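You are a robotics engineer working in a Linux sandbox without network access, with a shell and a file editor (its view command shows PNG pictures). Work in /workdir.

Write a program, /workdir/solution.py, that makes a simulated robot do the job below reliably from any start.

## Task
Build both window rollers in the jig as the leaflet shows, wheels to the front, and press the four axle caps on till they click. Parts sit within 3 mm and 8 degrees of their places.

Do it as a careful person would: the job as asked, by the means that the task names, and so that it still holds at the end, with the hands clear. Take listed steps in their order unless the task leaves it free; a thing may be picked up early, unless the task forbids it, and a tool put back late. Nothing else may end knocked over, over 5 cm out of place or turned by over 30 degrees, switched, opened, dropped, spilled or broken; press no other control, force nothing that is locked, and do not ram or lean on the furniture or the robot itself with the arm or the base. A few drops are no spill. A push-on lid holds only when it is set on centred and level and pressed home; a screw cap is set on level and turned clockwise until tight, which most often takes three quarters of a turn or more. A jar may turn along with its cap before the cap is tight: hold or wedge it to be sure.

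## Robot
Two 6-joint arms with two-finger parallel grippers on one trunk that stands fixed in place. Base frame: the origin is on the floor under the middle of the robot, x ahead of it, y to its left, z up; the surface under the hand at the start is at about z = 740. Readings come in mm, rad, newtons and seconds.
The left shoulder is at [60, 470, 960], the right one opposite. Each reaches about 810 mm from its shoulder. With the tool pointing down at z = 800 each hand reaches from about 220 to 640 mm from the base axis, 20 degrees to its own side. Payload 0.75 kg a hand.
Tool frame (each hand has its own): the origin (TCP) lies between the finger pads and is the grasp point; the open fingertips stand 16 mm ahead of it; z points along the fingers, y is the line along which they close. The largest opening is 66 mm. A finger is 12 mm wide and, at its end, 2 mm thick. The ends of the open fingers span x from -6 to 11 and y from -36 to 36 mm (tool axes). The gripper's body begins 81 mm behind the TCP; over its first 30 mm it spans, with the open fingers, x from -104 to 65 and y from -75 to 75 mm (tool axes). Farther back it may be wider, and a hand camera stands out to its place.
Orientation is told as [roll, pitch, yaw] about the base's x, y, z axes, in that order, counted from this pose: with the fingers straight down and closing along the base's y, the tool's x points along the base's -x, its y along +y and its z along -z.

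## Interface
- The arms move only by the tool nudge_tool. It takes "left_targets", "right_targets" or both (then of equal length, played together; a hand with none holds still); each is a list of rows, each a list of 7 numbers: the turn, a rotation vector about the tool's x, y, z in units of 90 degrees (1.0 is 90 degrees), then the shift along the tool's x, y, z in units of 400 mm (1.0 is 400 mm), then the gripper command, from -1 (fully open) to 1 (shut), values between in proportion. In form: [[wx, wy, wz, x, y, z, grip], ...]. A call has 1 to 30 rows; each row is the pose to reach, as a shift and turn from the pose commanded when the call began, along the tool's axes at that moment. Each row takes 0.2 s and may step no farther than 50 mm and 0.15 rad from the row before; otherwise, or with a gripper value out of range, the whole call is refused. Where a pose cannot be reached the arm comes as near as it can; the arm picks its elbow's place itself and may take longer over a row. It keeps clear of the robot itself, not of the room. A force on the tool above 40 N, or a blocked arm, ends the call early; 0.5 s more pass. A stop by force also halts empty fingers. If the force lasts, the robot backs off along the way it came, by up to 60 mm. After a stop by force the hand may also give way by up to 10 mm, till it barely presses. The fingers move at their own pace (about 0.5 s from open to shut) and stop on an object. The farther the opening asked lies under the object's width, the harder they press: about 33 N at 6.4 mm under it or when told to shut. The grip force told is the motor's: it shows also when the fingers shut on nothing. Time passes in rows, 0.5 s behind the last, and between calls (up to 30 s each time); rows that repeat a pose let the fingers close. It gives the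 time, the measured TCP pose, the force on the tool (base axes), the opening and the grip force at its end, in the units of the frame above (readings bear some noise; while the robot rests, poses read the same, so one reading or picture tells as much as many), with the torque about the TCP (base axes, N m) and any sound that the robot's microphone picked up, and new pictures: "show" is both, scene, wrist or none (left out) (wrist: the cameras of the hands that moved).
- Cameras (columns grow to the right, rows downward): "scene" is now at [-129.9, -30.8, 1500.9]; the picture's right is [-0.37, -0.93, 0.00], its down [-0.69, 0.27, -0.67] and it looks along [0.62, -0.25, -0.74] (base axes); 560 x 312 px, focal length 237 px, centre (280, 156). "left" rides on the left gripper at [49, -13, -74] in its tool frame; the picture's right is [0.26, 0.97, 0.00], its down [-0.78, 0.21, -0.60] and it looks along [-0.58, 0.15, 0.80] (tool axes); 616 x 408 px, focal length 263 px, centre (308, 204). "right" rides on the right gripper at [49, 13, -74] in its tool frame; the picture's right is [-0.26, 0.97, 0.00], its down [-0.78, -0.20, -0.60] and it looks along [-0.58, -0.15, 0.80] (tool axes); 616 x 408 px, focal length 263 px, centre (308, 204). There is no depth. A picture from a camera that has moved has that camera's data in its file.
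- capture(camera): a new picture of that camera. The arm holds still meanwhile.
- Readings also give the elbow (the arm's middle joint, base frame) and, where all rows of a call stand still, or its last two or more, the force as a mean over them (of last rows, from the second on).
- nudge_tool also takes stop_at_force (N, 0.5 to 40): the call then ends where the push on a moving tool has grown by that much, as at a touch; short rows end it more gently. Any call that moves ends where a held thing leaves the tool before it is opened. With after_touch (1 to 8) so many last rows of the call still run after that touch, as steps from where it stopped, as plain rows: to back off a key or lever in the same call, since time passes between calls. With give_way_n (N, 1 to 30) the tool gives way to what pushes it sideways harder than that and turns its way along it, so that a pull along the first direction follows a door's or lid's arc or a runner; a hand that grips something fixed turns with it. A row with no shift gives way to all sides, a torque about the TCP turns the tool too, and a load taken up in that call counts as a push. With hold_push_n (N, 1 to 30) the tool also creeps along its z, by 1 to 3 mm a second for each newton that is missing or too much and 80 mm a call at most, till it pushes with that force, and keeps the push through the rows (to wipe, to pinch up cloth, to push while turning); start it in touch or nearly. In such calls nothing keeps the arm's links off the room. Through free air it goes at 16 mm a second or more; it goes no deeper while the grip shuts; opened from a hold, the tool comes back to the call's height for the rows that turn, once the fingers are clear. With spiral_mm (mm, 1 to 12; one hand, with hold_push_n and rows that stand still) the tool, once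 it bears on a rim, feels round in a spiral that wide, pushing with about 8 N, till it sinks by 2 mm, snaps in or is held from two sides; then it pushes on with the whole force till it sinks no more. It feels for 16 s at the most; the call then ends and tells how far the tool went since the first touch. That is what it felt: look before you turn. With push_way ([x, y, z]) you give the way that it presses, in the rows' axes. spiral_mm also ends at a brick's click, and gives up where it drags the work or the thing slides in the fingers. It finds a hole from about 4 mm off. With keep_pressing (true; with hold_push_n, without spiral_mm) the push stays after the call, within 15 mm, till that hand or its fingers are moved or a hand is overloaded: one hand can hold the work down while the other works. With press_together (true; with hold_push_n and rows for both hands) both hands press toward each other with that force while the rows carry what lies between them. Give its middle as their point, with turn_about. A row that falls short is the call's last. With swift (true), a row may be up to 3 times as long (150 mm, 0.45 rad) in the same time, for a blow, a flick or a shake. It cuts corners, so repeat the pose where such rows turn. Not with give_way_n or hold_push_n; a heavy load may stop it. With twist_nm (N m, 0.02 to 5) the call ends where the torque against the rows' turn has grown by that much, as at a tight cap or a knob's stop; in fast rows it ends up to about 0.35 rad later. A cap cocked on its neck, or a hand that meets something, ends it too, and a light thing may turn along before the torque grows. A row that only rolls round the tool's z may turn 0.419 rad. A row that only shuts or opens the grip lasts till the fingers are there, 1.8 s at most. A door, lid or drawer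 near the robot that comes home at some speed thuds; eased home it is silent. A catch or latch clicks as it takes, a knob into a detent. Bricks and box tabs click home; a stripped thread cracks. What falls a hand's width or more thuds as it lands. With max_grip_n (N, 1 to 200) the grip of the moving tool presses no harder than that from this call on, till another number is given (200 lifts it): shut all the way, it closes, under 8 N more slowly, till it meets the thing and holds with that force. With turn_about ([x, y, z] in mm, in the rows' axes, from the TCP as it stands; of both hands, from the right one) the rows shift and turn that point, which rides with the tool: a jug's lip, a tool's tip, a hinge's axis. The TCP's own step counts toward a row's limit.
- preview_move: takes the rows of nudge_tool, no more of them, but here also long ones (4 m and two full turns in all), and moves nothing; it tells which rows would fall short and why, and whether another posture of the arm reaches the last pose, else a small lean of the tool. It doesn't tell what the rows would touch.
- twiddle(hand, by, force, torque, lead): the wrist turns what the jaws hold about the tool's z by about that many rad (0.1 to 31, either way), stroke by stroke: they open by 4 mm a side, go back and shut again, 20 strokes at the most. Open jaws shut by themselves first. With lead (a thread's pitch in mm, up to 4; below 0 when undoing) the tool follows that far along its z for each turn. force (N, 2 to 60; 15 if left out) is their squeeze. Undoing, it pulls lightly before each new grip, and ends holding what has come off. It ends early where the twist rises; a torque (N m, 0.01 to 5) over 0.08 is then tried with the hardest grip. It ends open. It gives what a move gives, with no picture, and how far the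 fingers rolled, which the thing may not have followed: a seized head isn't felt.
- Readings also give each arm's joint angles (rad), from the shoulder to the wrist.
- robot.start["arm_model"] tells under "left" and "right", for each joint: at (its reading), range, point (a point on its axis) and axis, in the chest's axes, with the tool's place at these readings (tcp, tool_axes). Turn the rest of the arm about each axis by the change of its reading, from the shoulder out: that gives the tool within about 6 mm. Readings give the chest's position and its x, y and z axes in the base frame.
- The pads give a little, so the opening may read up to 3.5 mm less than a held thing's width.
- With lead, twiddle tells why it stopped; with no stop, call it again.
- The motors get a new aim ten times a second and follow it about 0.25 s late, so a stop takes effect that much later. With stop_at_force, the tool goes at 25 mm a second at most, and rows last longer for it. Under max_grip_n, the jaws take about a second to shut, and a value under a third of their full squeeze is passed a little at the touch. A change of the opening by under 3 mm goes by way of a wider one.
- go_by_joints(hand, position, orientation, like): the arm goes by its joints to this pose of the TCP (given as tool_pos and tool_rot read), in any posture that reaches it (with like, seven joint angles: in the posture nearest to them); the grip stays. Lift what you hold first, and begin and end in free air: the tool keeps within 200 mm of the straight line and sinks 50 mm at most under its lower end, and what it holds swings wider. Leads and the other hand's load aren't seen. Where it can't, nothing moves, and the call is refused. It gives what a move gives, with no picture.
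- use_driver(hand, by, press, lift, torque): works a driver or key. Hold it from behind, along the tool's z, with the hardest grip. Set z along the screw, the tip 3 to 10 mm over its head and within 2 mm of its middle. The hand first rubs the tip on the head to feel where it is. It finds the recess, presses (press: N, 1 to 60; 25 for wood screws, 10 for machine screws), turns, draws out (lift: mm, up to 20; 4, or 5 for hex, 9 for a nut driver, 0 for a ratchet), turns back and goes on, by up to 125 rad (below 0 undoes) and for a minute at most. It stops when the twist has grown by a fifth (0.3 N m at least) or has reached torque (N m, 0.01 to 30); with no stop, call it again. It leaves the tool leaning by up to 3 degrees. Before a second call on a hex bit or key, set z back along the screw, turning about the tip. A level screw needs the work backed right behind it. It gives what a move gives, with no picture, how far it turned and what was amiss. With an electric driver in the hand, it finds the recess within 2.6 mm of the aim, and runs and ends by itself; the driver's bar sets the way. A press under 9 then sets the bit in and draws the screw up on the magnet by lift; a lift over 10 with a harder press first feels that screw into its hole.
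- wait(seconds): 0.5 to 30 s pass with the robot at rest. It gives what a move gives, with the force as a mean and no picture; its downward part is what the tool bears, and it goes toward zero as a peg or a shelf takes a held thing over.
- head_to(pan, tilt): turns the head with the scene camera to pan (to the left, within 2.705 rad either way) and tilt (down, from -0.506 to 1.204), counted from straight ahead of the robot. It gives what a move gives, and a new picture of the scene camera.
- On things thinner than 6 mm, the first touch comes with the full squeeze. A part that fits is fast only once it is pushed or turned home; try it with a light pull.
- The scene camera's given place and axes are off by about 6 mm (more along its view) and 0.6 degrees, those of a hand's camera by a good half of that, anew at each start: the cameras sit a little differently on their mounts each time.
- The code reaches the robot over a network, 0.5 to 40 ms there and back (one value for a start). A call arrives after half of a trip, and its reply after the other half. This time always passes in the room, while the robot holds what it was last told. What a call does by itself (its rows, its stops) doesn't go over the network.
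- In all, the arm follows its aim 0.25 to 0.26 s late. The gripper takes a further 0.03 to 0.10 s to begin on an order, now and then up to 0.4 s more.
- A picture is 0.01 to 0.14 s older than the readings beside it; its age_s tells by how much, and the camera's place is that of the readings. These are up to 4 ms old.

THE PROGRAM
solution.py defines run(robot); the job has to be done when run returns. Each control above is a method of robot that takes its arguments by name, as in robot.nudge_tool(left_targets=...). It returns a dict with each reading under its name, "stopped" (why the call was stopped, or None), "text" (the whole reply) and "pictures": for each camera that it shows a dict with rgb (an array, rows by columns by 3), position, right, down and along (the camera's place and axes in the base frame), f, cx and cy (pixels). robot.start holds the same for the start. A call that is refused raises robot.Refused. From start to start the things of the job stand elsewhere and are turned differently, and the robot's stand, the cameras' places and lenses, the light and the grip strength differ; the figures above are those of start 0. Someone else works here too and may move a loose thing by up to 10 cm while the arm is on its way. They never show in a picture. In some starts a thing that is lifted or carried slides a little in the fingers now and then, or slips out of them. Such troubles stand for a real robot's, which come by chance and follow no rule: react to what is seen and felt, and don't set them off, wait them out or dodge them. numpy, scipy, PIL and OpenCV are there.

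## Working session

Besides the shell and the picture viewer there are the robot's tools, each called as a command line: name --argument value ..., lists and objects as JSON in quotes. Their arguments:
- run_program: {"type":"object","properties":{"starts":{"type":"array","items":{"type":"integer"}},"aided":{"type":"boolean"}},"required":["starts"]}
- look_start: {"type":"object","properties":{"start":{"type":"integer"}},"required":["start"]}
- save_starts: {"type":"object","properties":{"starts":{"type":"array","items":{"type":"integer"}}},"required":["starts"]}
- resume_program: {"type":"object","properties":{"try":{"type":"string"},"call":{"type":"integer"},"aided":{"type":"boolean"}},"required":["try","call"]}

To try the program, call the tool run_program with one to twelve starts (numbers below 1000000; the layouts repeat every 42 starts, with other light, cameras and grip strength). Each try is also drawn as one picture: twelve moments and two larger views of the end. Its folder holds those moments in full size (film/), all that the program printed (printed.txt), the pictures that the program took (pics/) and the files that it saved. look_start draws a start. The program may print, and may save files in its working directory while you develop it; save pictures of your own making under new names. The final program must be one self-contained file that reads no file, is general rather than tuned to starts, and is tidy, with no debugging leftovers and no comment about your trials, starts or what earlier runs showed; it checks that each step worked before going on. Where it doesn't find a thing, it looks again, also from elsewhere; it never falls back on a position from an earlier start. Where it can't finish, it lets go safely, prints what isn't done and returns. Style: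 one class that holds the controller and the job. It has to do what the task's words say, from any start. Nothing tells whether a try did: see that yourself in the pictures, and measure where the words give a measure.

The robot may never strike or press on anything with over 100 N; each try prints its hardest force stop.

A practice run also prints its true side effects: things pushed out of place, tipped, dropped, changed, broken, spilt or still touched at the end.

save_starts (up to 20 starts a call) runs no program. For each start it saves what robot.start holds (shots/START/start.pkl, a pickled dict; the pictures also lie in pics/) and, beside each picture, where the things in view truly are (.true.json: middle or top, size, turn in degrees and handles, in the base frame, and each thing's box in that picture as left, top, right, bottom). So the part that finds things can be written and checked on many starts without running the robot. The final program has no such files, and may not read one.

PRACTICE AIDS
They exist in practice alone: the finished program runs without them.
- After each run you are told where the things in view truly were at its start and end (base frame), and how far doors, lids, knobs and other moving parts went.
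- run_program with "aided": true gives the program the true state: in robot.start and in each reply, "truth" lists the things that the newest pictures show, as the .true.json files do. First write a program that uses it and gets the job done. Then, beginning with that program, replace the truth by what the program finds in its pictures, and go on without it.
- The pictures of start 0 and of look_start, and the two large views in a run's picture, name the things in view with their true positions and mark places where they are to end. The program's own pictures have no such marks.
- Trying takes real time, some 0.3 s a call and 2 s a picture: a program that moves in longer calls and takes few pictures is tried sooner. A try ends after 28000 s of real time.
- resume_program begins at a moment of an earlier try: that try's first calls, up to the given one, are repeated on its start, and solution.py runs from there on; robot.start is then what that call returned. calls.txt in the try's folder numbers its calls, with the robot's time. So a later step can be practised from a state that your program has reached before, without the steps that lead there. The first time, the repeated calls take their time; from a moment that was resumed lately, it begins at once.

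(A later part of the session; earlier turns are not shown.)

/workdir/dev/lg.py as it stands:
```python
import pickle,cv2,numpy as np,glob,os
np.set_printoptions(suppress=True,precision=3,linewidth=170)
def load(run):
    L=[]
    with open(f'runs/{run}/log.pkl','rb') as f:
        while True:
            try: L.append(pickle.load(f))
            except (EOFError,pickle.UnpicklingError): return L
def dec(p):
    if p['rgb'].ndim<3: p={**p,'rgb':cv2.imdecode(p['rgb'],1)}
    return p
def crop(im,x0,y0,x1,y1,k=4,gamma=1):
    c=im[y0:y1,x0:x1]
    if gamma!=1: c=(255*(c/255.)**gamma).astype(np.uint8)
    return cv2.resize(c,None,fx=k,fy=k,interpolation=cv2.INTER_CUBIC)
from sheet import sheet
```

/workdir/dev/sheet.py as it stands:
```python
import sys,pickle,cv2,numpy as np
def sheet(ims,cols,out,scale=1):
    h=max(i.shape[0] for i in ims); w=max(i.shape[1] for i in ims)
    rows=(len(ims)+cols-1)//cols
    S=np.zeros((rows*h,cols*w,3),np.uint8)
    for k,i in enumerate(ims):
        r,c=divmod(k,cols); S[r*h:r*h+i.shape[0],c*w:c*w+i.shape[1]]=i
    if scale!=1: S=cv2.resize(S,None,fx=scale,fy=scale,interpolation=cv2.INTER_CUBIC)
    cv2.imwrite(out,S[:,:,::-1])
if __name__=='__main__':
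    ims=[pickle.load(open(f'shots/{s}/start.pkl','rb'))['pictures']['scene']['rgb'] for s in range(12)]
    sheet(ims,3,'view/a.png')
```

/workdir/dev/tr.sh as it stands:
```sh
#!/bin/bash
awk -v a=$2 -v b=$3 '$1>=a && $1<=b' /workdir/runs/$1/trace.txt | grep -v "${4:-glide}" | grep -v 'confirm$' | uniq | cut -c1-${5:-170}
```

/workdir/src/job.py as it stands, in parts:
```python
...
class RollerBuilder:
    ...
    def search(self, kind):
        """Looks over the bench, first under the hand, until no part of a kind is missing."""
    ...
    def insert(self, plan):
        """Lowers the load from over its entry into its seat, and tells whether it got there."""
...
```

```bash
cd /workdir && dev/tr.sh 020_start304 421 470 'glide\|look' 150 | head -60; dev/tr.sh 020_start304 511 548 'glide\|slide' 150 | head -40
```

```text
 421 PLAN cap right grip w14 az0 lean25 cost 0.4 [ 267.  -182.2  740.    -0. ] -> [443.   78.  773.1 -90.4] seat clock 817.2 cpu 108
 421 pick
 422   fly left [ 0.   -0.29  1.97  0.    1.45  2.  ] err [ 2  3 -3 -1  1  2]
 423  fly right [ 0.97  0.55  1.67 -0.03  1.35 -0.01] err [ 2  3  3  0 -1 -2]
 424    LOCATE doubt
 425  slide err [-0.02  0.02 -1.78] z 37.5 dq [-12  94   7  13 -98   9] da [ -17   90   17   14 -102    9] lag [ 4  7  3 -4 -2 -4]
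 427  open 25 25.3
 428  slide err [1.77 1.18 0.89] z 22.5 dq [  2  12  13  -7 -50  -1] da [  6  12  22  -7 -59  -2] lag [-3  9 -6  1  8  1]
 429  slide err [1.38 2.49 0.74] z 16.5 dq [  5  16  -4  -3 -12   0] da [  2  22 -24   0   0   0] lag [ 0  3 14 -2 -4  1]
 430  slide err [1.23 0.37 3.53] z 5.8 dq [ -4  27 -11   1   4   2] da [ -5  35 -11   0   0   0] lag [ 1 -5 14 -1 -1  3]
 431  slide err [1.13 0.39 3.76] z 5.5 dq [ 0  2 -3  1  4  1] da [ 4  3 -3  0  0  0] lag [-3 -6 14  0  4  4]
 432  slide err [1.33 0.39 3.73] z 5.5 dq [ 1  1 -2 -2  2  1] da [-1  2 -3  0  0  0] lag [-2 -7 15 -1  5  5]
 433  slide err [-0.07 -0.14 -0.55] z 22.5 dq [  0 -48  30   4  -6  -2] da [ -2 -89  48   6  -2   0] lag [ 0 34 -2 -4  1  3]
 434  slide err [ 0.42  1.22 -0.69] z 16.5 dq [  0  21 -12   2  -4   0] da [  0  49 -26   0   0   0] lag [-1  6 11 -2 -2  4]
 435  slide err [ 0.57 -0.76  3.36] z 5.8 dq [ -4  26 -15   1  10   3] da [ -5  33 -14   0   0   0] lag [ 1 -1 11 -1  8  7]
 436  slide err [ 0.63 -0.73  3.6 ] z 5.5 dq [ 0  3 -5  0  6  3] da [ 4  6 -8  0  0  0] lag [-3 -4 14 -1 14 10]
 437  slide err [ 0.73 -0.62  3.58] z 5.5 dq [ 0  3 -5  0  6  1] da [ 0  3 -4  0  0  0] lag [-3 -4 14 -1 19 12]
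 438  slide err [ 0.94 -0.76  0.16] z 22.5 dq [  1 -56  38  -3 -19 -10] da [  1 -92  52  -6   0  -1] lag [-4 32  0  2  0  3]
 439  slide err [ 0.83 -0.14 -0.37] z 16.5 dq [ 3 20 -9 -4 -5 -1] da [  3  48 -23   0   0   0] lag [-3  5 14 -2 -5  1]
 440  slide err [-0.07 -0.73  3.23] z 5.8 dq [  1  26 -14   1   6   6] da [  2  35 -16   0   0   0] lag [-4 -4 16 -1  1  7]
 441  slide err [-0.04 -0.68  3.46] z 5.5 dq [ 0  1 -2  0  2  0] da [ 0  4 -5  0  0  0] lag [-4 -6 19 -1  3  7]
 442  slide err [-0.08 -0.75  3.49] z 5.5 dq [ 0  2 -3  0  5  0] da [ 0  1 -2  0  0  0] lag [-4 -5 18 -1  8  7]
 442  MISHAP pick the fingers did not get down to the cap
 442 free_hand
 443  open 31.0 31.0
 444  slide err [ 0.91 -0.19 -0.14] z 78.0 dq [  -3 -145  -16    2  162  -10] da [  -5 -183  -13    4  176    0] lag [ 1 34 12 -3 -3 -2]
 445  open 66.0 65.9
 446 search
 446 PLAN cap right grip w14 az0 lean33 cost 0.2 [ 267.6 -181.4  740.    -0. ] -> [443.   78.  773.1 -90.4] seat clock 860.6 cpu 109
 446 pick
 447  fly right [ 0.97  0.67  1.54 -0.02  1.51  0.  ] err [ 1 -3  2 -3 -3  0]
 449  slide err [0.63 0.66 0.18] z 37.7 dq [  0  75  -5   0 -59   2] da [  1  73   0  -2 -71   8] lag [-3  4 11  2  3 -4]
 451  open 25 24.6
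 452  slide err [ 0.05  0.29 -0.74] z 22.7 dq [  0   8  33  -1 -66   4] da [  0  11  40  -1 -63   1] lag [-3  6 -2  2  1  0]
 453  slide err [ 1.24 -0.56  0.84] z 16.7 dq [-2 13 -5 -3 -3  0] da [ -7  18 -22   0   0   0] lag [ 2  1 15  0 -2  0]
 454  slide err [ 0.66 -1.09  2.14] z 6.0 dq [  0  34 -20   0   6   0] da [  8  38 -19   0   0   0] lag [-6 -2 15  0  4  0]
 455  slide err [ 0.69 -0.99  2.39] z 5.7 dq [ 0  3 -5  0  6  0] da [ 0  5 -6  0  0  0] lag [-5 -3 15 -1 10  0]
 456  slide err [ 0.76 -0.96  2.46] z 5.7 dq [ 0  3 -5 -1  6  0] da [ 0  3 -4  0  0  0] lag [-6 -3 15 -1 16  0]
 457  slide err [-0.69  0.66 -0.19] z 22.7 dq [  3 -55  34   5 -13  -4] da [ -2 -94  53   5   0  -5] lag [-1 36 -3 -2  3  1]
 458  slide err [ 0.61  1.05 -1.38] z 16.7 dq [ -3  20 -10   0  -8   0] da [ -6  53 -28   0   0   0] lag [ 2  3 15 -2 -5  1]
 459  slide err [0.58 0.03 2.02] z 6.0 dq [ -2  26 -15   1   5   0] da [  0  30 -13   0   0   0] lag [ 1 -1 13 -1  0  1]
 460  slide err [0.65 0.2  2.32] z 5.7 dq [ 0  2 -3  0  3  6] da [ 3  4 -4  0  0  0] lag [-2 -3 14 -1  3  7]
 461  slide err [0.65 0.21 2.38] z 5.7 dq [ 0  4 -5  0  7  0] da [ 0  2 -3  0  0  0] lag [-2 -1 12 -1 10  7]
 462  slide err [ 0.29 -0.43  0.24] z 22.7 dq [  2 -54  34  -4  -6  -5] da [  1 -90  49  -5   0   0] lag [-2 35 -4  1  4  1]
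 463  slide err [ 0.48  0.83 -0.75] z 16.7 dq [  3  20 -10  -2  -8   0] da [  1  54 -30   0   0   0] lag [ 0  2 16 -1 -4  1]
 464  slide err [-0.02 -0.65  2.21] z 6.0 dq [ -1  25 -11   0   1  -1] da [ -3  32 -15   0   0   0] lag [ 1 -5 20 -1 -2  0]
 465  slide err [ 0.03 -0.7   2.42] z 5.7 dq [ 0  1 -2  0  2  3] da [ 3  2 -2  0  0  0] lag [-2 -5 20 -1  0  3]
 466  slide err [ 0.07 -0.55  2.47] z 5.7 dq [ 0  1 -1  0  1  0] da [ 0  1 -2  0  0  0] lag [-2 -6 20 -1  1  3]
 466  MISHAP pick the fingers did not get down to the cap
 466 free_hand
 467  open 30.6 30.7
 468  slide err [1.34 1.68 0.87] z 78.0 dq [  -1 -144  -11    1  152   -5] da [   1 -186    0    7  158    1] lag [ 1 37  8 -2 -3  2]
 469  open 66.0 65.6
 470 search
 470 PLAN cap right grip w14 az0 lean33 cost 0.2 [ 267.7 -181.3  740.1   -0. ] -> [442.9  78.  773.1 -90.4] seat clock 898.6 cpu 109
 470 pick
 511   look r ho=0.59/0.2/2 ji=0.74/0.4/3 n 16
 511  SEAT cap [ 0.62 -0.42  0.44 -0.29 -0.9  -0.  ] 0.75
 511 search
 511 PLAN cap right grip w14 az0 lean39 cost 0.6 [ 344.1 -186.2  739.9    0. ] -> [511.3  78.4 773.2 -90. ] seat clock 970.1 cpu 115
 511 pick
 513  fly right [ 0.92  0.82  1.26 -0.23  1.69 -0.3 ] err [ 0  1 -2  4 -5 -4]
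 514   look r n 15
 516   look r n 15
 517  open 25 25.0
 521  open 0 12.8
 523  look r ca!-0.13/0.6/2 ca*=0.89/0.7/1 n 15
 523   held [-0.09  0.01 20.81] tilt [-0.01  0.15] w 12.8
 523 place
 526  fly right [ 0.97  1.07  0.76 -0.41  0.72 -2.42] err [ 0 -2  0  4 -8 -2]
 527  look r ji=0.73/0.2/2 ca*=0.71/0.6/2 n 15
 527   held [-0.09  0.01 20.81] tilt [ 0.36 -0.2 ] w 12.8
 527  align
 529   look r ji=0.80/0.2/2 ca*=0.66/0.6/1 n 15
 529    held [-0.09  0.01 20.81] tilt [-0.26  0.26] w 12.8
 530   lower to 15.3 got 17.9 [-4.5, -7.2, 1.6]
 531   look r ji=0.77/0.2/1 ca*=0.75/0.6/1 n 15
 531    held [-0.09  0.01 20.81] tilt [ 0.63 -0.62] w 12.8
 532   lower to 11.3 got 8.9 [-2.4, -3.6, 3.4]
 532  insert
 533   lower to 3.3 got 3.0 [-7.2, -8.9, 2.8]
 533   press
 535     TEXT heard: snap
 536   pressed True
 536  release
 537   open 18.9 18.9
 539   open 66.0 65.9
 540   look r ho=0.65/0.3/5 ji=0.75/0.5/4 n 15
 540  SEAT cap [ 0.03 -0.02 -0.01  0.    0.01 -0.01] 0.75
 540 search
 540 PLAN cap right grip w14 az0 lean43 cost 0.9 [ 345.4 -207.1  740.    -0. ] -> [511.2  78.4 773.2 -90. ] seat clock 1022.6 cpu 118
 540 pick
 542  fly right [ 0.83  0.86  1.22 -0.15  1.78 -0.14] err [ 1  0 -8 -5 -2 -2]
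 543   look r ca!0.01/1.0/0 n 15
 543   MISHAP confirm a cap is not where it was seen
 543 free_hand
```

```bash
cd /workdir && grep "thing cap\|LOCATE" runs/020_start304/trace.txt | cut -c1-100 | head -12; python3 - <<'E'
import sys; sys.path.insert(0,'dev')
from lg import *
L=load('020_start304'); prev=None
for name,k,o in L:
    if name=='look':
        c=[tuple(t[2][:2,3].round().astype(int).tolist()) for t in o['things'] if t[0]=='cap' and not t[1] and not t[3]]
        if prev is None or len(c)!=len(prev) or np.abs(np.array(c)-np.array(prev)).max(initial=0)>3: print(o['n'],o['hand'][0],c); prev=c
E
python3 dev/vw.py 020_start304 424 426 448 514 -f
```

```text
  26  thing cap [ 343.9 -198.2  740.    -0.5]
  26  thing cap [413.1 -83.9 740.   -0.5]
  26  thing cap [ 447.4 -158.3  740.1   -0.4]
  26  thing cap [ 269.7 -172.8  740.     0. ]
  39   LOCATE lost
 231   LOCATE lost
 309   LOCATE lost
 393   LOCATE lost
 424    LOCATE doubt
 497   LOCATE lost
 499    LOCATE doubt
5 l [(340, -171), (410, -64), (442, -138)]
7 l [(346, -189), (414, -75), (449, -149)]
11 l [(344, -193), (413, -79), (447, -154)]
13 l [(349, -192), (417, -78), (452, -152)]
15 l [(345, -195), (414, -81), (449, -155)]
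18 r [(340, -197), (410, -83), (444, -147), (264, -180)]
20 r [(343, -188), (413, -84), (447, -159), (269, -172)]
24 r [(344, -198), (414, -84), (448, -158), (270, -173)]
121 l [(344, -198), (413, -84), (447, -158), (268, -182)]
160 l [(343, -198), (412, -84), (447, -159), (261, -190)]
186 l [(412, -84), (447, -159), (262, -190)]
309 r [(412, -84), (447, -159), (262, -190), (343, -198)]
319 l [(412, -84), (446, -159), (267, -182), (343, -198)]
364 l [(446, -158), (267, -182), (343, -198)]
393 r [(267, -182), (343, -198)]
399 r [(343, -198)]
421 l [(343, -198), (345, -186), (267, -182)]
493 r [(343, -198), (344, -186)]
514 r [(343, -198)]
523 r [(345, -207)]
549 r []
```

View /workdir/view/v.png

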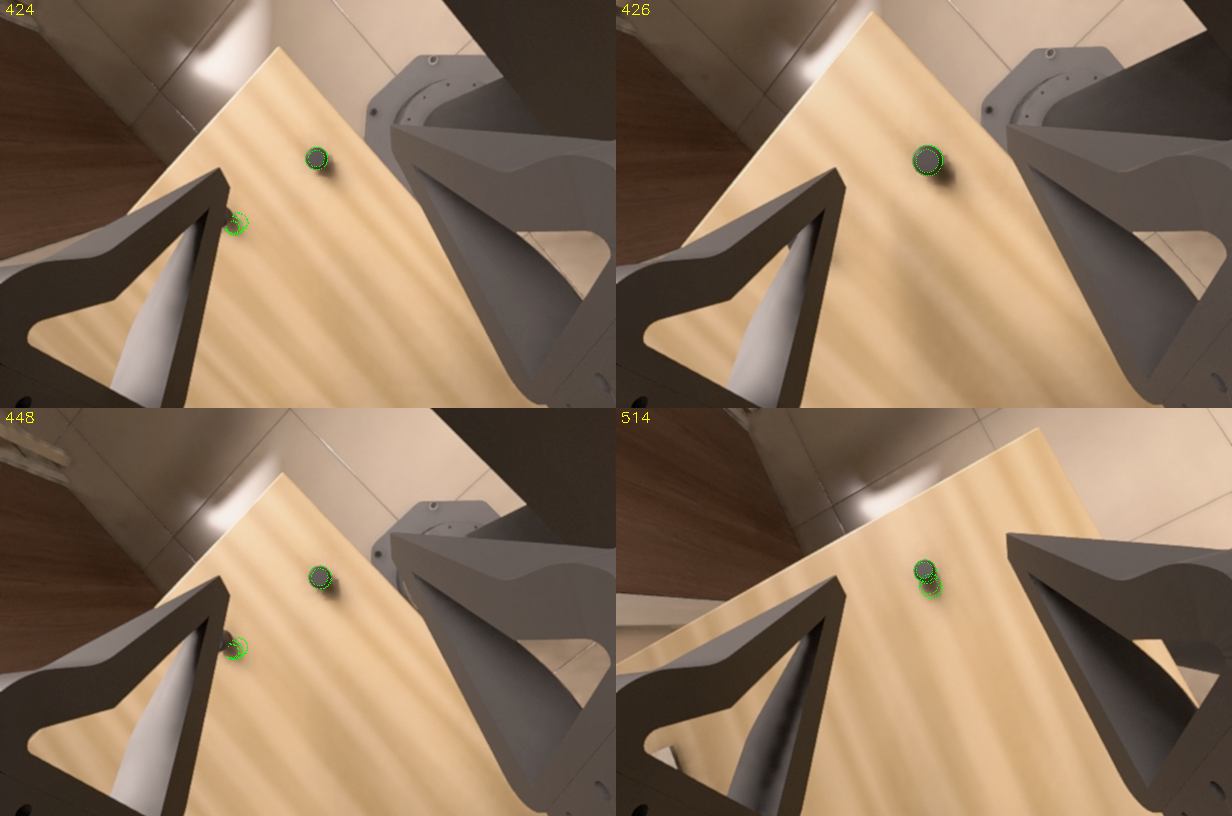

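```bash
cd /workdir && dev/tr.sh 020_start309 26 76 'glide\|slide\|open\|align\|insert' 140 | head -48; echo; dev/tr.sh 020_start310 26 128 'glide\|slide\|open\|align\|insert\|held' 140 | head -70
```

```text
  26   look r ho=0.74/1.0/2 ho=0.65/1.0/2 n 14
  26   JIG (np.float64(0.64), array([533.7,  43. , 742.3,   0.1]))
  26  thing wheel [549.1 193.2 740.    0. ]
  26  thing wheel [432.9 307.7 740.    0.6]
  26  thing wheel [413.3 253.3 740.    0.4]
  26  thing wheel [357.  229.1 740.    0.4]
  26  thing spacer [ 461.5  239.6  740.  -145.5]
  26  thing plate [362.   43.7 740.   47. ]
  26  thing cap [318.7 -60.3 740.    0.1]
  26  thing cap [357.3 -81.4 740.    0.1]
  26  thing cap [ 353.8 -195.9  740.     0.1]
  26  thing housing [366.6 152.6 740.   -2.9]
  26  thing housing [ 481.5  -58.9  740.  -179.4]
  26  thing plate [ 512.6 -162.8  739.9  -98. ]
  26  thing cap [ 412.8 -198.4  740.     0. ]
  26  thing spacer [ 600.1 -184.4  740.   156. ]
  26  thing jig [533.5  43.4 740.    0.1]
  26  left [-0.34  0.31 -0.13  1.73  1.18  1.57] [ 0.03 -3.49  0.92] [ 2.06 -4.31 -3.92]
  26  right [ 0.31  0.21 -0.47 -1.03  0.27  1.11] [-2.29 -0.71  1.34] [ 1.64  2.78 -1.37]
  26 search
  26 PLAN housing left grip w6 az120 lean15 cost 1.5 [366.6 152.6 740.   -2.9] -> [499.5  43.3 756.  -89.9] seat clock 69.5 cpu 28
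  26 pick
  27   fly right [ 0.   -0.29  1.97  0.    1.45  2.  ] err [-6 -4  1  1  4 -7]
  29  fly left [-0.88  0.58  1.49  0.02  1.3   0.16] err [-2  1  3  2  2 -6]
  30   look l ho=0.70/0.8/2 ho=0.64/0.6/1 ji=0.85/0.4/1 n 15
  32   look l ho=0.76/0.7/1 n 15
  39  look l ca!0.16/1.0/3 ca!0.16/1.0/3 ca!-0.01/0.2/2 ca!0.19/0.4/3 ho*=0.84/0.6/1 n 15
  39   held [-11.02  30.06  31.41] tilt [0.15 0.39] w 4.8
  39 place
  41  fly left [-0.83  0.93  0.87  0.23  1.27  1.69] err [-2  0  3  0 -6 -6]
  42  look l ho!0.31/0.2/2 ho!0.32/0.2/2 ji=0.72/0.6/4 ho*=0.74/0.6/2 n 15
  42   held [-11.06  30.    31.37] tilt [1.05 0.13] w 4.8
  44   look l pl!0.11/0.5/1 pl!0.11/0.5/1 ho!0.32/0.3/1 ho!0.31/0.3/1 ji=0.78/0.6/2 ho*=0.50/0.6/5 n 15
  44    held [-11.    29.89  32.49] tilt [-0.05  0.15] w 5.1
  45   lower to 14.3 got 14.4 [-4.7, 6.0, -0.7]
  46   look l pl!0.21/0.4/2 pl!0.22/0.4/2 ho!0.28/0.3/1 ho!0.29/0.3/1 ji=0.78/0.6/1 ho*=0.61/0.6/5 n 15
  46    held [-11.96  29.77  32.35] tilt [-1.25 -0.06] w 5.1
  47   lower to 10.3 got 8.1 [1.8, -1.5, 0.7]
  48   lower to 2.3 got 4.1 [-7.0, 8.7, 1.3]
  49   lower to -1.5 got 3.8 [-0.5, 2.4, 3.1]
  51   look l pl!0.18/0.4/5 pl!0.19/0.4/5 ho!0.28/0.2/1 ho!0.28/0.2/1 ji=0.77/0.6/1 ho*!0.73/0.6/6 n 15
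  51    held [-11.97  29.78  32.35] tilt [-0.34 -0.12] w 5.1
  51   look l pl!0.15/0.4/3 pl!0.18/0.4/3 ho!0.25/0.2/1 ho!0.25/0.2/2 ji=0.77/0.6/1 ho*=0.82/0.6/2 n 15
  51    held [-11.97  30.    29.13] tilt [-0.97 -5.09] w 5.1
  53   look l pl!0.04/0.4/3 pl!0.02/0.4/3 ho!0.21/0.2/2 ho!0.24/0.2/2 ji=0.77/0.6/1 ho*=0.83/0.6/1 n 15
  53    held [-11.92  29.95  28.52] tilt [-0.47 -0.39] w 5.1
  54   lower to 14.3 got 14.1 [-6.5, 6.8, 0.4]
  55   look l pl!0.04/0.5/2 pl!0.04/0.5/3 ho!0.21/0.2/2 ho!0.19/0.2/2 ji=0.81/0.6/1 ho*=0.80/0.6/0 n 15

  26   fly right [0.62 0.79 1.01 0.36 0.81 2.6 ] err [ 1  2 -7  0  4  6]
  27   look r ho=0.57/1.0/2 n 14
  27   JIG (np.float64(0.48), array([580.1, -16.6, 739.8,  -0.6]))
  28    fly right [ 0.   -0.29  1.97  0.    1.45  2.  ] err [-3  4 -4  2 -2 -6]
  29   fly left [-0.58  0.99  0.56 -0.31  1.22 -2.41] err [ -1  15 -30   0  15 -10]
  30   look l ho=0.71/1.0/2 ho=0.79/0.3/1 n 14
  30   JIG (np.float64(0.63), array([580.9, -16.2, 741.1,  -0.9]))
  30  thing housing [550.  156.2 740.  -57.3]
  30  thing wheel [470.7 122.7 740.    0.9]
  30  thing wheel [482.6 247.8 739.9   0.7]
  30  thing wheel [397.7 273.4 740.    0.6]
  30  thing wheel [389.7  37.4 740.1   0.5]
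  30  thing spacer [426.2 157.4 740.    3.3]
  30  thing spacer [ 443.6 -122.5  740.   173.6]
  30  thing plate [455.7   4.6 739.9 -98.9]
  30  thing cap [ 390.4 -114.4  740.1    0.1]
  30  thing cap [ 366.5 -153.5  740.     0.1]
  30  thing housing [635.4 171.  740.  -90.6]
  30  thing cap [ 453.  -234.6  740.     0. ]
  30  thing cap [ 467.7 -276.6  740.    -0. ]
  30  thing plate [ 565.4 -154.2  739.9 -132.8]
  30  thing jig [580.7 -16.4 740.   -1. ]
  30  left [-0.48  0.32 -0.06 -1.9  -0.27  2.39] [ 3.72 -0.58  3.96] [-2.32 -0.64  3.78]
  30  right [-0.17 -0.09  0.29 -1.61 -0.26 -2.49] [-9.31 -2.78  3.17] [-0.5  -3.21 -5.01]
  30 search
  30 PLAN housing left grip w6 az80 lean27 cost 1.4 [550.  156.2 740.  -57.3] -> [546.7 -15.8 756.  -91. ] seat clock 81.8 cpu 30
  30 pick
  33  fly left [-0.72  0.67  1.4   0.57  0.93  1.68] err [ 1 -2  1 -2 -4  4]
  34   look l ho=0.69/0.9/3 ho=0.76/0.6/3 ji=0.80/0.3/3 n 15
  36   look l ho=0.74/0.9/1 ho=0.79/0.4/1 n 15
  43  look l ho=0.79/0.4/1 ji=0.55/0.2/2 ji=0.54/0.2/2 ho*=0.79/0.9/1 n 15
  43 place
  45  fly left [-0.85  1.    0.8   0.37  0.99  2.3 ] err [ 1  4 -6  1  2  1]
  46  look l sp!0.04/1.0/1 sp!0.04/1.0/1 ji=0.78/0.4/2 ho*=0.78/0.9/1 n 15
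  48   look l wh!0.24/0.2/1 wh!0.18/0.2/1 sp!0.36/0.9/1 sp!0.35/0.9/1 ji=0.76/0.3/2 ho*=0.77/0.9/1 n 14
  49   lower to 14.3 got 17.9 [1.8, -2.7, 0.7]
  50   look l wh!0.25/0.4/2 wh!0.25/0.4/2 ji=0.75/0.3/1 ho*=0.80/0.9/0 n 14
  51   lower to 10.3 got 9.0 [-0.2, -0.4, 0.0]
  52   lower to 2.3 got 3.3 [-5.9, 6.9, 1.1]
  53   lower to -1.5 got 2.5 [-2.9, 3.6, 3.9]
  54   lower to -1.5 got -0.1 [-2.2, 2.8, 4.7]
  54  release
  58   look l ho=0.54/1.0/3 ho=0.71/1.0/5 ji=0.77/0.5/1 n 14
  58  SEAT housing [ 2.65 -0.39  2.22 -0.17 -7.33 -0.1 ] 0.71
  58  UNSEATED
  59  fly left [-0.88  1.06  0.7   0.37  1.    2.35] err [-4  4 -5  2  6 -1]
  60  look l ho=0.77/0.9/0 ji=0.85/0.4/2 n 14
  60  SEAT housing [ 2.84 -0.41  2.54 -0.12 -8.09 -0.1 ] 0.77
  60  UNSEATED
  61  fly left [-0.89  0.96  0.77  0.37  1.03  2.35] err [ 3 -3 10  0 -7  2]
  62  look l ho=0.71/1.0/0 ji=0.82/0.5/1 n 14
  62  SEAT housing [ 2.91 -0.32  2.86 -0.34 -8.29 -0.12] 0.71
  62  UNSEATED
  62  MISHAP place the housing does not sit right
  62 free_hand
  65 search
  65 PLAN housing left grip w6 az80 lean27 cost 2.6 [549.5 -15.8 758.9 -91. ] -> [546.6 -15.5 756.  -90.9] seat clock 149.9 cpu 38
  65 pick
  66  fly left [-0.88  0.9   0.97  0.56  0.86  2.15] err [ 2  4 -7  3  1 -1]
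  67   look l ho=0.61/0.9/0 ho=0.71/0.5/2 ji=0.74/0.8/2 n 14
  69   look l ho=0.73/0.9/1 ji=0.74/0.6/1 n 14
  76  look l wh!0.26/0.3/3 wh!0.22/0.3/3 ji=0.71/0.4/2 ho*=0.78/0.9/1 n 14
  76 place
  78  fly left [-0.85  0.99  0.81  0.37  0.98  2.3 ] err [-2  3  3  1  3  1]
  79  look l ji=0.75/0.3/2 ho*=0.76/0.9/0 n 14
  81   look l wh!0.29/0.3/1 wh!0.26/0.2/1 ji=0.77/0.3/1 ho*=0.79/0.9/0 n 14
  82   lower to 14.3 got 15.1 [-5.4, 6.7, -0.4]
  83   look l wh!0.22/0.4/2 wh!0.21/0.4/2 ji=0.76/0.3/1 ho*=0.80/0.9/0 n 14
  84   lower to 10.3 got 8.9 [-3.6, 4.7, 0.2]
  85   lower to 2.3 got 4.2 [-2.8, 5.2, 0.8]
```

```bash
cd /workdir && grep PLAN runs/020_start309/trace.txt | head -4 | cut -c1-150; dev/tr.sh 020_start309 44 75 'glide\|open\|align\|insert\|look' 70 | head -50; python3 dev/vw.py 020_start309 46 55 63 71 -f
```

```text
  26 PLAN housing left grip w6 az120 lean15 cost 1.5 [366.6 152.6 740.   -2.9] -> [499.5  43.3 756.  -89.9] seat clock 69.5 cpu 28
  86 PLAN housing left grip w6 az120 lean15 cost 1.2 [368.3 149.1 740.   -9.6] -> [498.7  44.8 755.9 -89.8] seat clock 187.2 cpu 41
 151 PLAN housing left grip w6 az120 lean15 cost 1.3 [368.5 147.8 740.  -15.8] -> [498.6  45.2 756.  -89.8] seat clock 307.4 cpu 59
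 179 PLAN housing left grip w6 az80 lean36 cost 2.5 [ 481.2  -57.5  740.  -179. ] -> [566.2  46.  755.9 -89.5] seat clock 357.9 cpu 66
  44    held [-11.    29.89  32.49] tilt [-0.05  0.15] w 5.1
  45    slide err [ 1.92 -2.31  0.15] z 30.2 dq [ -1  11 -19  -2  -5  
  45   lower to 14.3 got 14.4 [-4.7, 6.0, -0.7]
  46    held [-11.96  29.77  32.35] tilt [-1.25 -0.06] w 5.1
  47    slide err [-0.83  1.53 -2.24] z 26.3 dq [ 3  5 11 -1  1  0] da
  47   lower to 10.3 got 8.1 [1.8, -1.5, 0.7]
  48    slide err [ 1.7  -0.06  1.75] z 18.3 dq [  1  23 -32   0  12  
  48   lower to 2.3 got 4.1 [-7.0, 8.7, 1.3]
  49    slide err [ 5.13 -2.55  5.3 ] z 14.5 dq [  1   6  -8   3 -12  
  49   lower to -1.5 got 3.8 [-0.5, 2.4, 3.1]
  50   slide err [ 0.15  1.06 -0.89] z 34.8 dq [ -7 -39  28   9  24 -2
  51    held [-11.97  29.78  32.35] tilt [-0.34 -0.12] w 5.1
  51    held [-11.97  30.    29.13] tilt [-0.97 -5.09] w 5.1
  52   slide err [-0.87  0.49  0.02] z 34.8 dq [  19   76 -156  -68  1
  53    held [-11.92  29.95  28.52] tilt [-0.47 -0.39] w 5.1
  54    slide err [ 0.03  0.62 -0.2 ] z 30.3 dq [  1  19 -18   0   6  
  54   lower to 14.3 got 14.1 [-6.5, 6.8, 0.4]
  55    held [-11.85  29.93  28.36] tilt [-0.06 -0.12] w 5.1
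  56    slide err [-0.02 -1.74  0.17] z 26.3 dq [ -3  15 -18   0   4  
  56   lower to 10.3 got 10.5 [-7.4, 7.0, 0.6]
  57    slide err [ 3.44 -0.66  5.73] z 18.3 dq [ 5  6 -3  0 -9 -1] da
  57   lower to 2.3 got 8.0 [-0.2, 0.2, 5.6]
  58   slide err [-0.72 -0.86  0.12] z 34.8 dq [ -4 -33  28  -3   4  -
  59    held [-12.45  29.82  28.02] tilt [-0.62 -0.4 ] w 5.1
  60   slide err [-0.21  1.55  0.43] z 34.8 dq [ 2  4 -8  3 13 -9] da 
  61    held [-12.55  29.78  27.97] tilt [-0.3  -0.32] w 5.1
  62    slide err [1.18 0.04 0.08] z 30.3 dq [  0  18 -19   0   2  -4]
  62   lower to 14.3 got 14.4 [-6.9, 6.5, -0.1]
  63    held [-12.57  29.76  27.43] tilt [-0.35 -0.31] w 5.1
  64    slide err [0.52 0.76 0.65] z 26.3 dq [ 0  7 -2  0  0  4] da [-
  64   lower to 10.3 got 10.9 [-5.5, 5.5, -0.2]
  65    slide err [0.6  0.02 2.02] z 18.3 dq [-1 15 -8  0 -6 -2] da [ 
  65   lower to 2.3 got 4.3 [-5.1, 5.9, 1.1]
  66    slide err [ 0.98 -0.31  5.49] z 14.5 dq [ -1   7 -13   2   8  
  66   lower to -1.5 got 4.0 [-3.6, 2.6, 4.1]
  67    slide err [ 1.54 -0.73  5.12] z 14.5 dq [  0   5 -10   1   4  
  67   lower to -1.5 got 3.6 [-9.9, 9.4, 5.9]
  68   slide err [ 0.03  0.28 -0.  ] z 34.8 dq [  0 -48  45  -2  -8  -
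  69    held [-12.3   29.78  27.09] tilt [-0.47 -0.48] w 5.1
  70    slide err [-0.11 -1.18 -0.31] z 30.3 dq [-1 14 -9 -4 -5  0] da
  70   lower to 14.3 got 14.0 [-6.0, 7.1, -0.1]
  71    held [-12.19  29.77  26.82] tilt [-0.74 -0.43] w 5.1
  72    slide err [-0.93  0.32 -0.37] z 26.3 dq [ 1  6  2 -1  1  1] da
  72   lower to 10.3 got 9.9 [-7.0, 6.3, -1.0]
  73    slide err [ 1.44 -0.57  2.36] z 18.3 dq [  1  19 -19   2  -2  
  73   lower to 2.3 got 4.7 [-4.3, 3.8, 2.5]
  74    slide err [ 1.92 -0.81  6.13] z 14.5 dq [  0   7 -14   0  10  
  74   lower to -1.5 got 4.6 [-1.8, 1.4, 7.3]
  75    slide err [ 1.81 -0.66  5.51] z 14.5 dq [ -2   7 -12   5  11  
  75   lower to -1.5 got 4.0 [-10.8, 11.5, 7.2]
```

View /workdir/view/v.png

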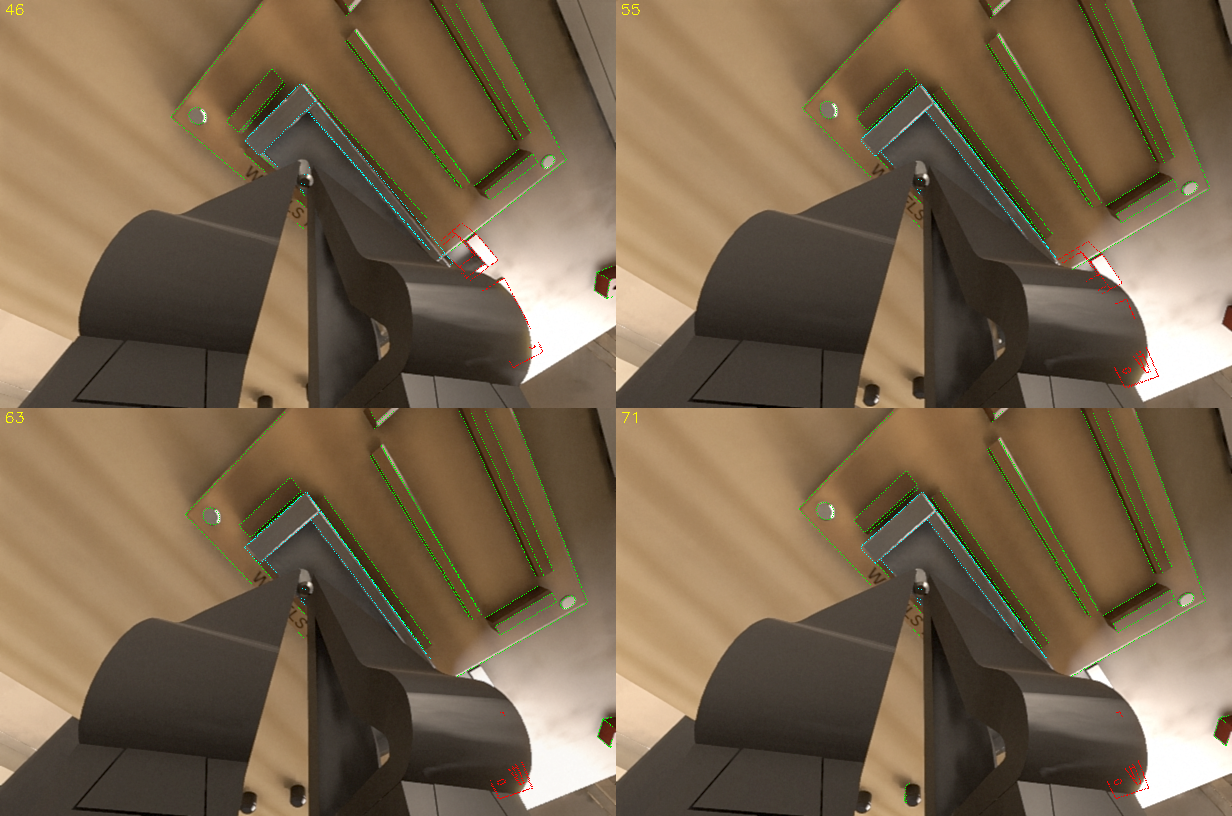

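```bash
cd /workdir && cat > dev/stat.py <<'E'
import sys,glob,re,collections
S=collections.defaultdict(list); H=collections.Counter()
for pre in sys.argv[1:]:
  for f in sorted(glob.glob(f'runs/{pre}_*/trace.txt')):
    cur=None
    for l in open(f):
        w=l.split()
        if len(w)<2: continue
        if w[1]=='PLAN':
            cur=None
            if 'HOP' in w: H[w[2],w[5]]+=1
            else: cur=dict(n=0,res='ok',at=f[5:8]+f[14:-10].rjust(4,'_')+':'+w[0]); S[w[2],w[5]].append(cur)
        elif cur and w[1]=='insert': cur['n']+=1
        elif cur and w[1]=='MISHAP': cur['res']=' '.join(w[-3:]) if 'stopped' not in l else 'stop'
for k,v in sorted(S.items()):
    t=[c for c in v if c['n']]
    print(k,'hops',H[k],'placed',len(t),'tries',dict(sorted(collections.Counter(c['n'] for c in t).items())),' '.join('%s(%d%s)'%(c['at'],c['n'],'' if c['res']=='ok' else ' '+c['res']) for c in t if c['n']>1 or c['res']!='ok'))
E
python3 dev/stat.py 018 020
```

```text
('cap', 'w14') hops 3 placed 80 tries {1: 78, 2: 2} 018_238:424(2) 018_238:515(2)
('housing', 'w4') hops 5 placed 10 tries {1: 9, 2: 1} 020_304:26(2)
('housing', 'w6') hops 8 placed 39 tries {1: 32, 2: 3, 3: 1, 4: 3} 018_222:58(1 not sit right) 018_223:83(1 not sit right) 018_223:130(2) 018_238:77(2) 020_302:26(2) 020_302:68(4) 020_308:56(3) 020_309:26(4 not go in) 020_309:86(4 not go in) 020_310:30(1 not sit right)
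('plate', 'w24') hops 2 placed 15 tries {1: 12, 2: 3} 020_307:352(2) 020_310:402(2) 020_311:341(2)
('plate', 'w3') hops 12 placed 25 tries {1: 22, 2: 2, 3: 1} 018_211:315(2) 018_211:381(3) 020_304:316(2)
('spacer', 'w21') hops 4 placed 19 tries {1: 13, 2: 5, 4: 1} 018_214:274(2) 018_223:297(2) 020_302:240(4) 020_308:250(2) 020_311:213(2) 020_311:243(2)
('spacer', 'w25') hops 4 placed 21 tries {1: 18, 2: 3} 018_222:283(1 not sit right) 018_238:314(2) 018_243:263(2) 020_301:227(2)
('spacer', 'w32') hops 0 placed 5 tries {1: 3, 2: 2} 018_226:242(2) 018_226:275(1 stop) 018_226:307(2 take a spacer)
('wheel', 'w30') hops 8 placed 88 tries {1: 77, 2: 10, 3: 1} 018_210:143(2) 018_210:184(2) 018_211:86(3) 018_214:216(2) 018_224:164(2) 018_226:108(2) 020_301:194(2) 020_303:165(2) 020_306:155(2) 020_308:102(2) 020_308:192(2)
```

```bash
cd /workdir && grep "PLAN housing" runs/020_start310/trace.txt | cut -c1-150; dev/tr.sh 020_start310 48 54 'glide\|open\|align\|insert\|look\|lower' 60;  dev/tr.sh 020_start310 110 128 'glide\|open\|align\|insert' 150 | head -30
```

```text
  30 PLAN housing left grip w6 az80 lean27 cost 1.4 [550.  156.2 740.  -57.3] -> [546.7 -15.8 756.  -91. ] seat clock 81.8 cpu 30
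  65 PLAN housing left grip w6 az80 lean27 cost 2.6 [549.5 -15.8 758.9 -91. ] -> [546.6 -15.5 756.  -90.9] seat clock 149.9 cpu 38
  90 PLAN housing left grip w6 az120 lean27 cost 5.2 [635.5 171.3 740.  -90.5] -> [417.8 121.7 740.3 -90.9] HOP clock 195.0 cpu 48
 111 PLAN housing right grip w6 az120 lean36 cost 2.6 [421.7 116.1 740.  -88. ] -> [613.4 -16.5 756.  -90.9] seat clock 236.0 cpu 51
 139 PLAN housing right grip w6 az120 lean36 cost 2.1 [421.8 119.1 740.  -82.7] -> [614.4 -17.  756.  -91. ] seat clock 298.1 cpu 58
 168 PLAN housing right grip w6 az120 lean36 cost 2.9 [422.7 122.4 740.  -82.2] -> [614.7 -16.9 756.  -91. ] seat clock 354.6 cpu 66
 173 PLAN housing right grip w6 az120 lean36 cost 2.1 [422.7 119.8 740.  -81.7] -> [614.7 -17.  756.  -91. ] seat clock 364.7 cpu 68
 199 PLAN housing right grip w6 az120 lean43 cost 3.1 [421.8 125.6 740.  -80.3] -> [614.7 -17.1 756.  -91.1] seat clock 412.6 cpu 75
  48    held [ 6.47 29.38 36.03] tilt [ 0.29 -0.25] w 5.1
  49    slide err [ 1.89 -2.9   3.64] z 30.3 dq [ -1   3  -9
  50    held [ 6.48 29.38 36.09] tilt [-0.56 -0.85] w 5.1
  51    slide err [-0.28  2.81 -1.35] z 26.3 dq [ 3  2 20  2
  52    slide err [-0.2  -0.15  1.02] z 18.3 dq [ -4  25 -31
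  53    slide err [ 2.4  -0.39  3.98] z 14.5 dq [ 2  7 -9  3
  54    slide err [ 0.95 -0.38  1.41] z 14.5 dq [-2  0 10  5
  54  release
 111   look l ho=0.66/0.4/1 ho=0.39/0.9/1 ho=0.74/0.8/5 ho=0.73/0.8/4 ji=0.85/0.3/1 n 14
 111 search
 111 PLAN housing right grip w6 az120 lean36 cost 2.6 [421.7 116.1 740.  -88. ] -> [613.4 -16.5 756.  -90.9] seat clock 236.0 cpu 51
 111 pick
 112   fly left [ 0.   -0.29  1.97  0.    1.45  1.25] err [-2 -1  3 -2 -2  0]
 115  fly right [ 1.09  0.91  1.02 -0.44  0.72 -2.29] err [ 3 -5 10  2  2 -1]
 116   look r ho=0.45/0.2/1 ho=0.55/1.0/5 n 14
 117  slide err [-0.28  0.64  0.81] z 49.1 dq [ -5  60  -4 -41 -54  42] da [ -5  60  -2 -41 -51  40] lag [ 3  6 16  1  2  0]
 118   look r ho=0.52/1.0/4 ho=0.53/1.0/4 n 14
 120  slide err [0.04 0.15 0.72] z 34.2 dq [  0  23  12 -34 -37  40] da [  0  23  31 -39 -45  47] lag [  3   7  -6  13  12 -16]
 121  slide err [2.15 3.41 4.62] z 28.2 dq [  0  12 -11 -14 -15  18] da [  0  16 -31   0   0   0] lag [ 2  4 14 -1 -3  2]
 122  slide err [ 0.25 -0.61 -0.4 ] z 17.5 dq [ 0 26 -5  2  5  0] da [ 4 24 -3  0  0  0] lag [-1  6 12  1  1  2]
 124  slide err [-2.12 -2.87 -5.9 ] z 42.2 dq [  1 -47  19  27  35 -31] da [ -3 -84  21  29  43 -31] lag [ 3 45  7 -2 -4  4]
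 125  look r ho*!0.59/0.9/7 n 14
 125   held [  9.77 -23.41  41.35] tilt [-0.51  0.17] w 4.8
 125  look r ho*=0.59/0.9/3 n 14
 125   held [ 12.98 -23.71  39.64] tilt [  2.69 -12.03] w 4.8
 125 place
 126  slide err [-0.4  -1.7  -4.21] z 66.0 dq [  0 -47   0  33  50 -43] da [  1 -50  -9  31  46 -37] lag [ 2 47 16  1  0 -1]
 127  fly right [ 0.68  1.02  0.82 -0.13  0.7  -2.84] err [1 5 4 2 1 2]
 128  look r pl!0.17/0.4/2 pl!0.16/0.4/2 ho=0.60/0.3/1 ji=0.68/0.3/2 ho*=0.50/0.9/4 n 15
 128   held [ 13.35 -23.7   38.47] tilt [  0.92 -10.71] w 4.8
 128 free_hand
```

```bash
cd /workdir && cat > dev/ax.py <<'E'
import sys,glob,re,numpy as np
rows=[]
for pre in sys.argv[1:]:
  for f in sorted(glob.glob(f'runs/{pre}_*/trace.txt')):
    cur=None
    for l in open(f):
        w=l.split()
        if len(w)<2: continue
        if w[1]=='PLAN':
            cur=None
            if w[2]=='housing' and w[5]=='w6': cur=dict(at=f[5:8]+f[14:-10].rjust(4,'_')+':'+w[0],az=int(w[6][2:]),lean=int(w[7][4:]),hop='HOP' in w,n=0,res='',held=[],sh=[]); rows.append(cur)
        elif cur and w[1]=='insert': cur['n']+=1
        elif cur and w[1]=='held':
            v=[float(x) for x in re.findall(r'-?\d+\.?\d*',l)[1:]]; cur['held'].append(v)
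        elif cur and w[1]=='look':
            m=re.search(r'ho\*.(\S+)/(\S+)/',l)
            if m: cur['sh'].append((float(m[1]),float(m[2])))
        elif cur and w[1]=='MISHAP': cur['res']=' '.join(w[-3:])
out=[]
for c in rows:
    if not c['held']: continue
    h=c['held'][0]; L=np.radians(c['lean']); arm=(h[0]-3.55)*np.cos(L)+(h[2]-16.2)*np.sin(L)+3*np.sin(L)
    t=max(np.hypot(*v[3:5]) for v in c['held'][:2])
    out.append((round(arm),'%4d arm%4.0f az%4d l%2d tilt%5.1f sh%.1f sc%.2f %s %s %s'%(0,arm,c['az'],c['lean'],t,c['sh'][0][1],c['sh'][0][0],'hop' if c['hop'] else c['n'],c['res'],c['at'] if c['res'] or c['n']>1 or t>3 else '')))
for o in sorted(out): print(o[1][5:])
E
python3 dev/ax.py 017 018 020 | awk '{printf "%s%s", $0, (NR%2?"   | ":"\n")}'
```

```text
arm -31 az-160 l27 tilt  1.0 sh0.2 sc0.79 hop     | arm -28 az 160 l15 tilt  0.9 sh0.3 sc0.85 1  
arm -28 az-140 l15 tilt  1.9 sh0.2 sc0.76 hop     | arm -27 az 160 l15 tilt  1.2 sh0.3 sc0.81 1  
arm -27 az 160 l15 tilt  1.4 sh0.3 sc0.79 1     | arm -19 az 140 l27 tilt  2.5 sh0.5 sc0.76 1 not sit right 018_223:83
arm -11 az 120 l15 tilt  1.3 sh0.6 sc0.88 1     | arm -10 az  60 l36 tilt  0.4 sh0.6 sc0.64 1  
arm -10 az 120 l15 tilt  0.8 sh0.6 sc0.84 4 not go in 020_309:86   | arm -10 az 120 l27 tilt  0.5 sh0.4 sc0.85 hop  
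arm  -9 az 120 l15 tilt  1.1 sh0.6 sc0.84 4 not go in 020_309:26   | arm  -8 az 120 l15 tilt  4.9 sh0.5 sc0.77 hop  017___2:60
arm  -2 az-100 l15 tilt  1.4 sh0.7 sc0.68 hop     | arm   0 az  80 l15 tilt  0.5 sh0.7 sc0.81 1  
arm   0 az 100 l15 tilt  0.4 sh0.7 sc0.80 1     | arm   1 az  80 l36 tilt  0.7 sh0.8 sc0.76 1  
arm   1 az 100 l27 tilt  0.6 sh0.8 sc0.78 1     | arm   2 az  80 l27 tilt  0.3 sh0.6 sc0.72 0 the measured one 017___7:92
arm   2 az  80 l27 tilt  0.6 sh0.9 sc0.83 hop     | arm   2 az  80 l27 tilt  7.4 sh0.7 sc0.70 2  018_223:130
arm   2 az 100 l15 tilt  0.2 sh0.9 sc0.77 1     | arm   2 az 100 l15 tilt  0.9 sh0.7 sc0.75 1  
arm   2 az 100 l36 tilt  0.6 sh0.7 sc0.67 1     | arm   3 az  80 l15 tilt  0.6 sh0.7 sc0.81 1  
arm   3 az  80 l27 tilt  0.5 sh0.7 sc0.69 1     | arm   3 az 100 l15 tilt  0.5 sh0.9 sc0.74 1  
arm   9 az-120 l27 tilt  1.1 sh0.7 sc0.74 hop     | arm  10 az-120 l27 tilt  1.1 sh0.7 sc0.82 hop  
arm  11 az  80 l15 tilt  0.4 sh0.9 sc0.75 1     | arm  11 az  80 l27 tilt  7.3 sh0.8 sc0.70 1  018_222:93
arm  11 az 100 l15 tilt  1.1 sh0.9 sc0.82 1     | arm  11 az 100 l27 tilt  0.3 sh0.9 sc0.75 2  018_238:77
arm  11 az 100 l27 tilt  1.1 sh0.9 sc0.74 1     | arm  12 az  80 l15 tilt  1.4 sh0.9 sc0.79 1  
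arm  12 az  80 l15 tilt  2.0 sh0.9 sc0.80 1     | arm  13 az  80 l15 tilt  0.6 sh0.9 sc0.78 1  
arm  13 az  80 l15 tilt  1.4 sh0.9 sc0.81 2  020_302:26   | arm  13 az  80 l27 tilt  0.3 sh0.9 sc0.79 1 not sit right 020_310:30
arm  13 az  80 l27 tilt  0.7 sh0.9 sc0.82 1     | arm  13 az 100 l27 tilt  0.3 sh0.9 sc0.75 1  
arm  14 az  80 l27 tilt  7.9 sh0.9 sc0.78 1  020_310:65   | arm  20 az  60 l27 tilt  0.8 sh0.9 sc0.86 1  
arm  20 az-140 l15 tilt  0.7 sh0.7 sc0.79 hop     | arm  20 az-140 l27 tilt  0.9 sh0.7 sc0.69 hop  
arm  21 az  60 l36 tilt  0.6 sh0.8 sc0.77 1     | arm  21 az 120 l36 tilt 10.8 sh0.9 sc0.60 0 arm cannot reach 020_310:139
arm  22 az  60 l27 tilt  0.6 sh0.9 sc0.78 1     | arm  22 az 120 l36 tilt  1.0 sh0.8 sc0.70 1  
arm  22 az 120 l36 tilt  4.5 sh0.8 sc0.52 1  018_226:75   | arm  22 az 120 l36 tilt 12.3 sh0.9 sc0.59 0 arm cannot reach 020_310:111
arm  22 az 120 l43 tilt  3.2 sh0.8 sc0.53 1  020_310:199   | arm  25 az 120 l36 tilt  4.8 sh0.9 sc0.58 0 arm cannot reach 020_310:173
arm  29 az  40 l36 tilt  0.4 sh0.8 sc0.74 1 not sit right 018_222:58   | arm  30 az   0 l15 tilt  0.9 sh0.4 sc0.83 1  
arm  30 az 160 l15 tilt  0.5 sh0.4 sc0.76 1     | arm  31 az  20 l15 tilt  0.8 sh0.4 sc0.80 4  017__11:62
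arm  31 az  20 l27 tilt  0.5 sh0.5 sc0.67 1     | arm  31 az 160 l15 tilt  0.8 sh0.3 sc0.81 hop  
arm  31 az 180 l15 tilt  0.9 sh0.3 sc0.84 1     | arm  31 az 180 l36 tilt  1.5 sh0.5 sc0.80 3  020_308:56
arm  32 az  20 l36 tilt  0.4 sh0.7 sc0.80 1     | arm  33 az  20 l27 tilt  0.7 sh0.5 sc0.77 1  
arm  33 az  20 l27 tilt  1.5 sh0.4 sc0.84 4  020_302:68   | arm  33 az 180 l36 tilt  1.7 sh0.5 sc0.82 1  
```

```bash
cd /workdir && python3 dev/vw.py 020_start310 116 118 125 128
```

```text
(no output)
```

View /workdir/view/v.png

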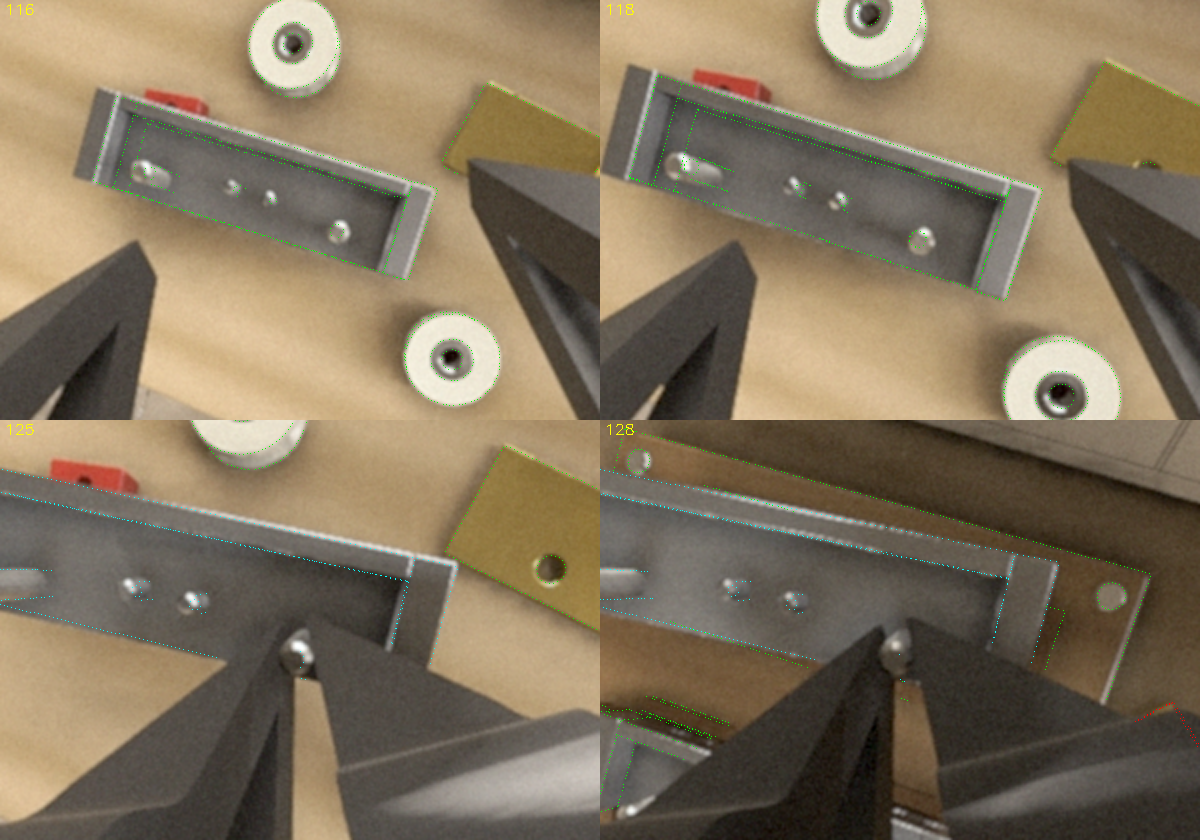

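```bash
cd /workdir && python3 dev/vw.py 020_start310 46 48 -f
```

```text
(no output)
```

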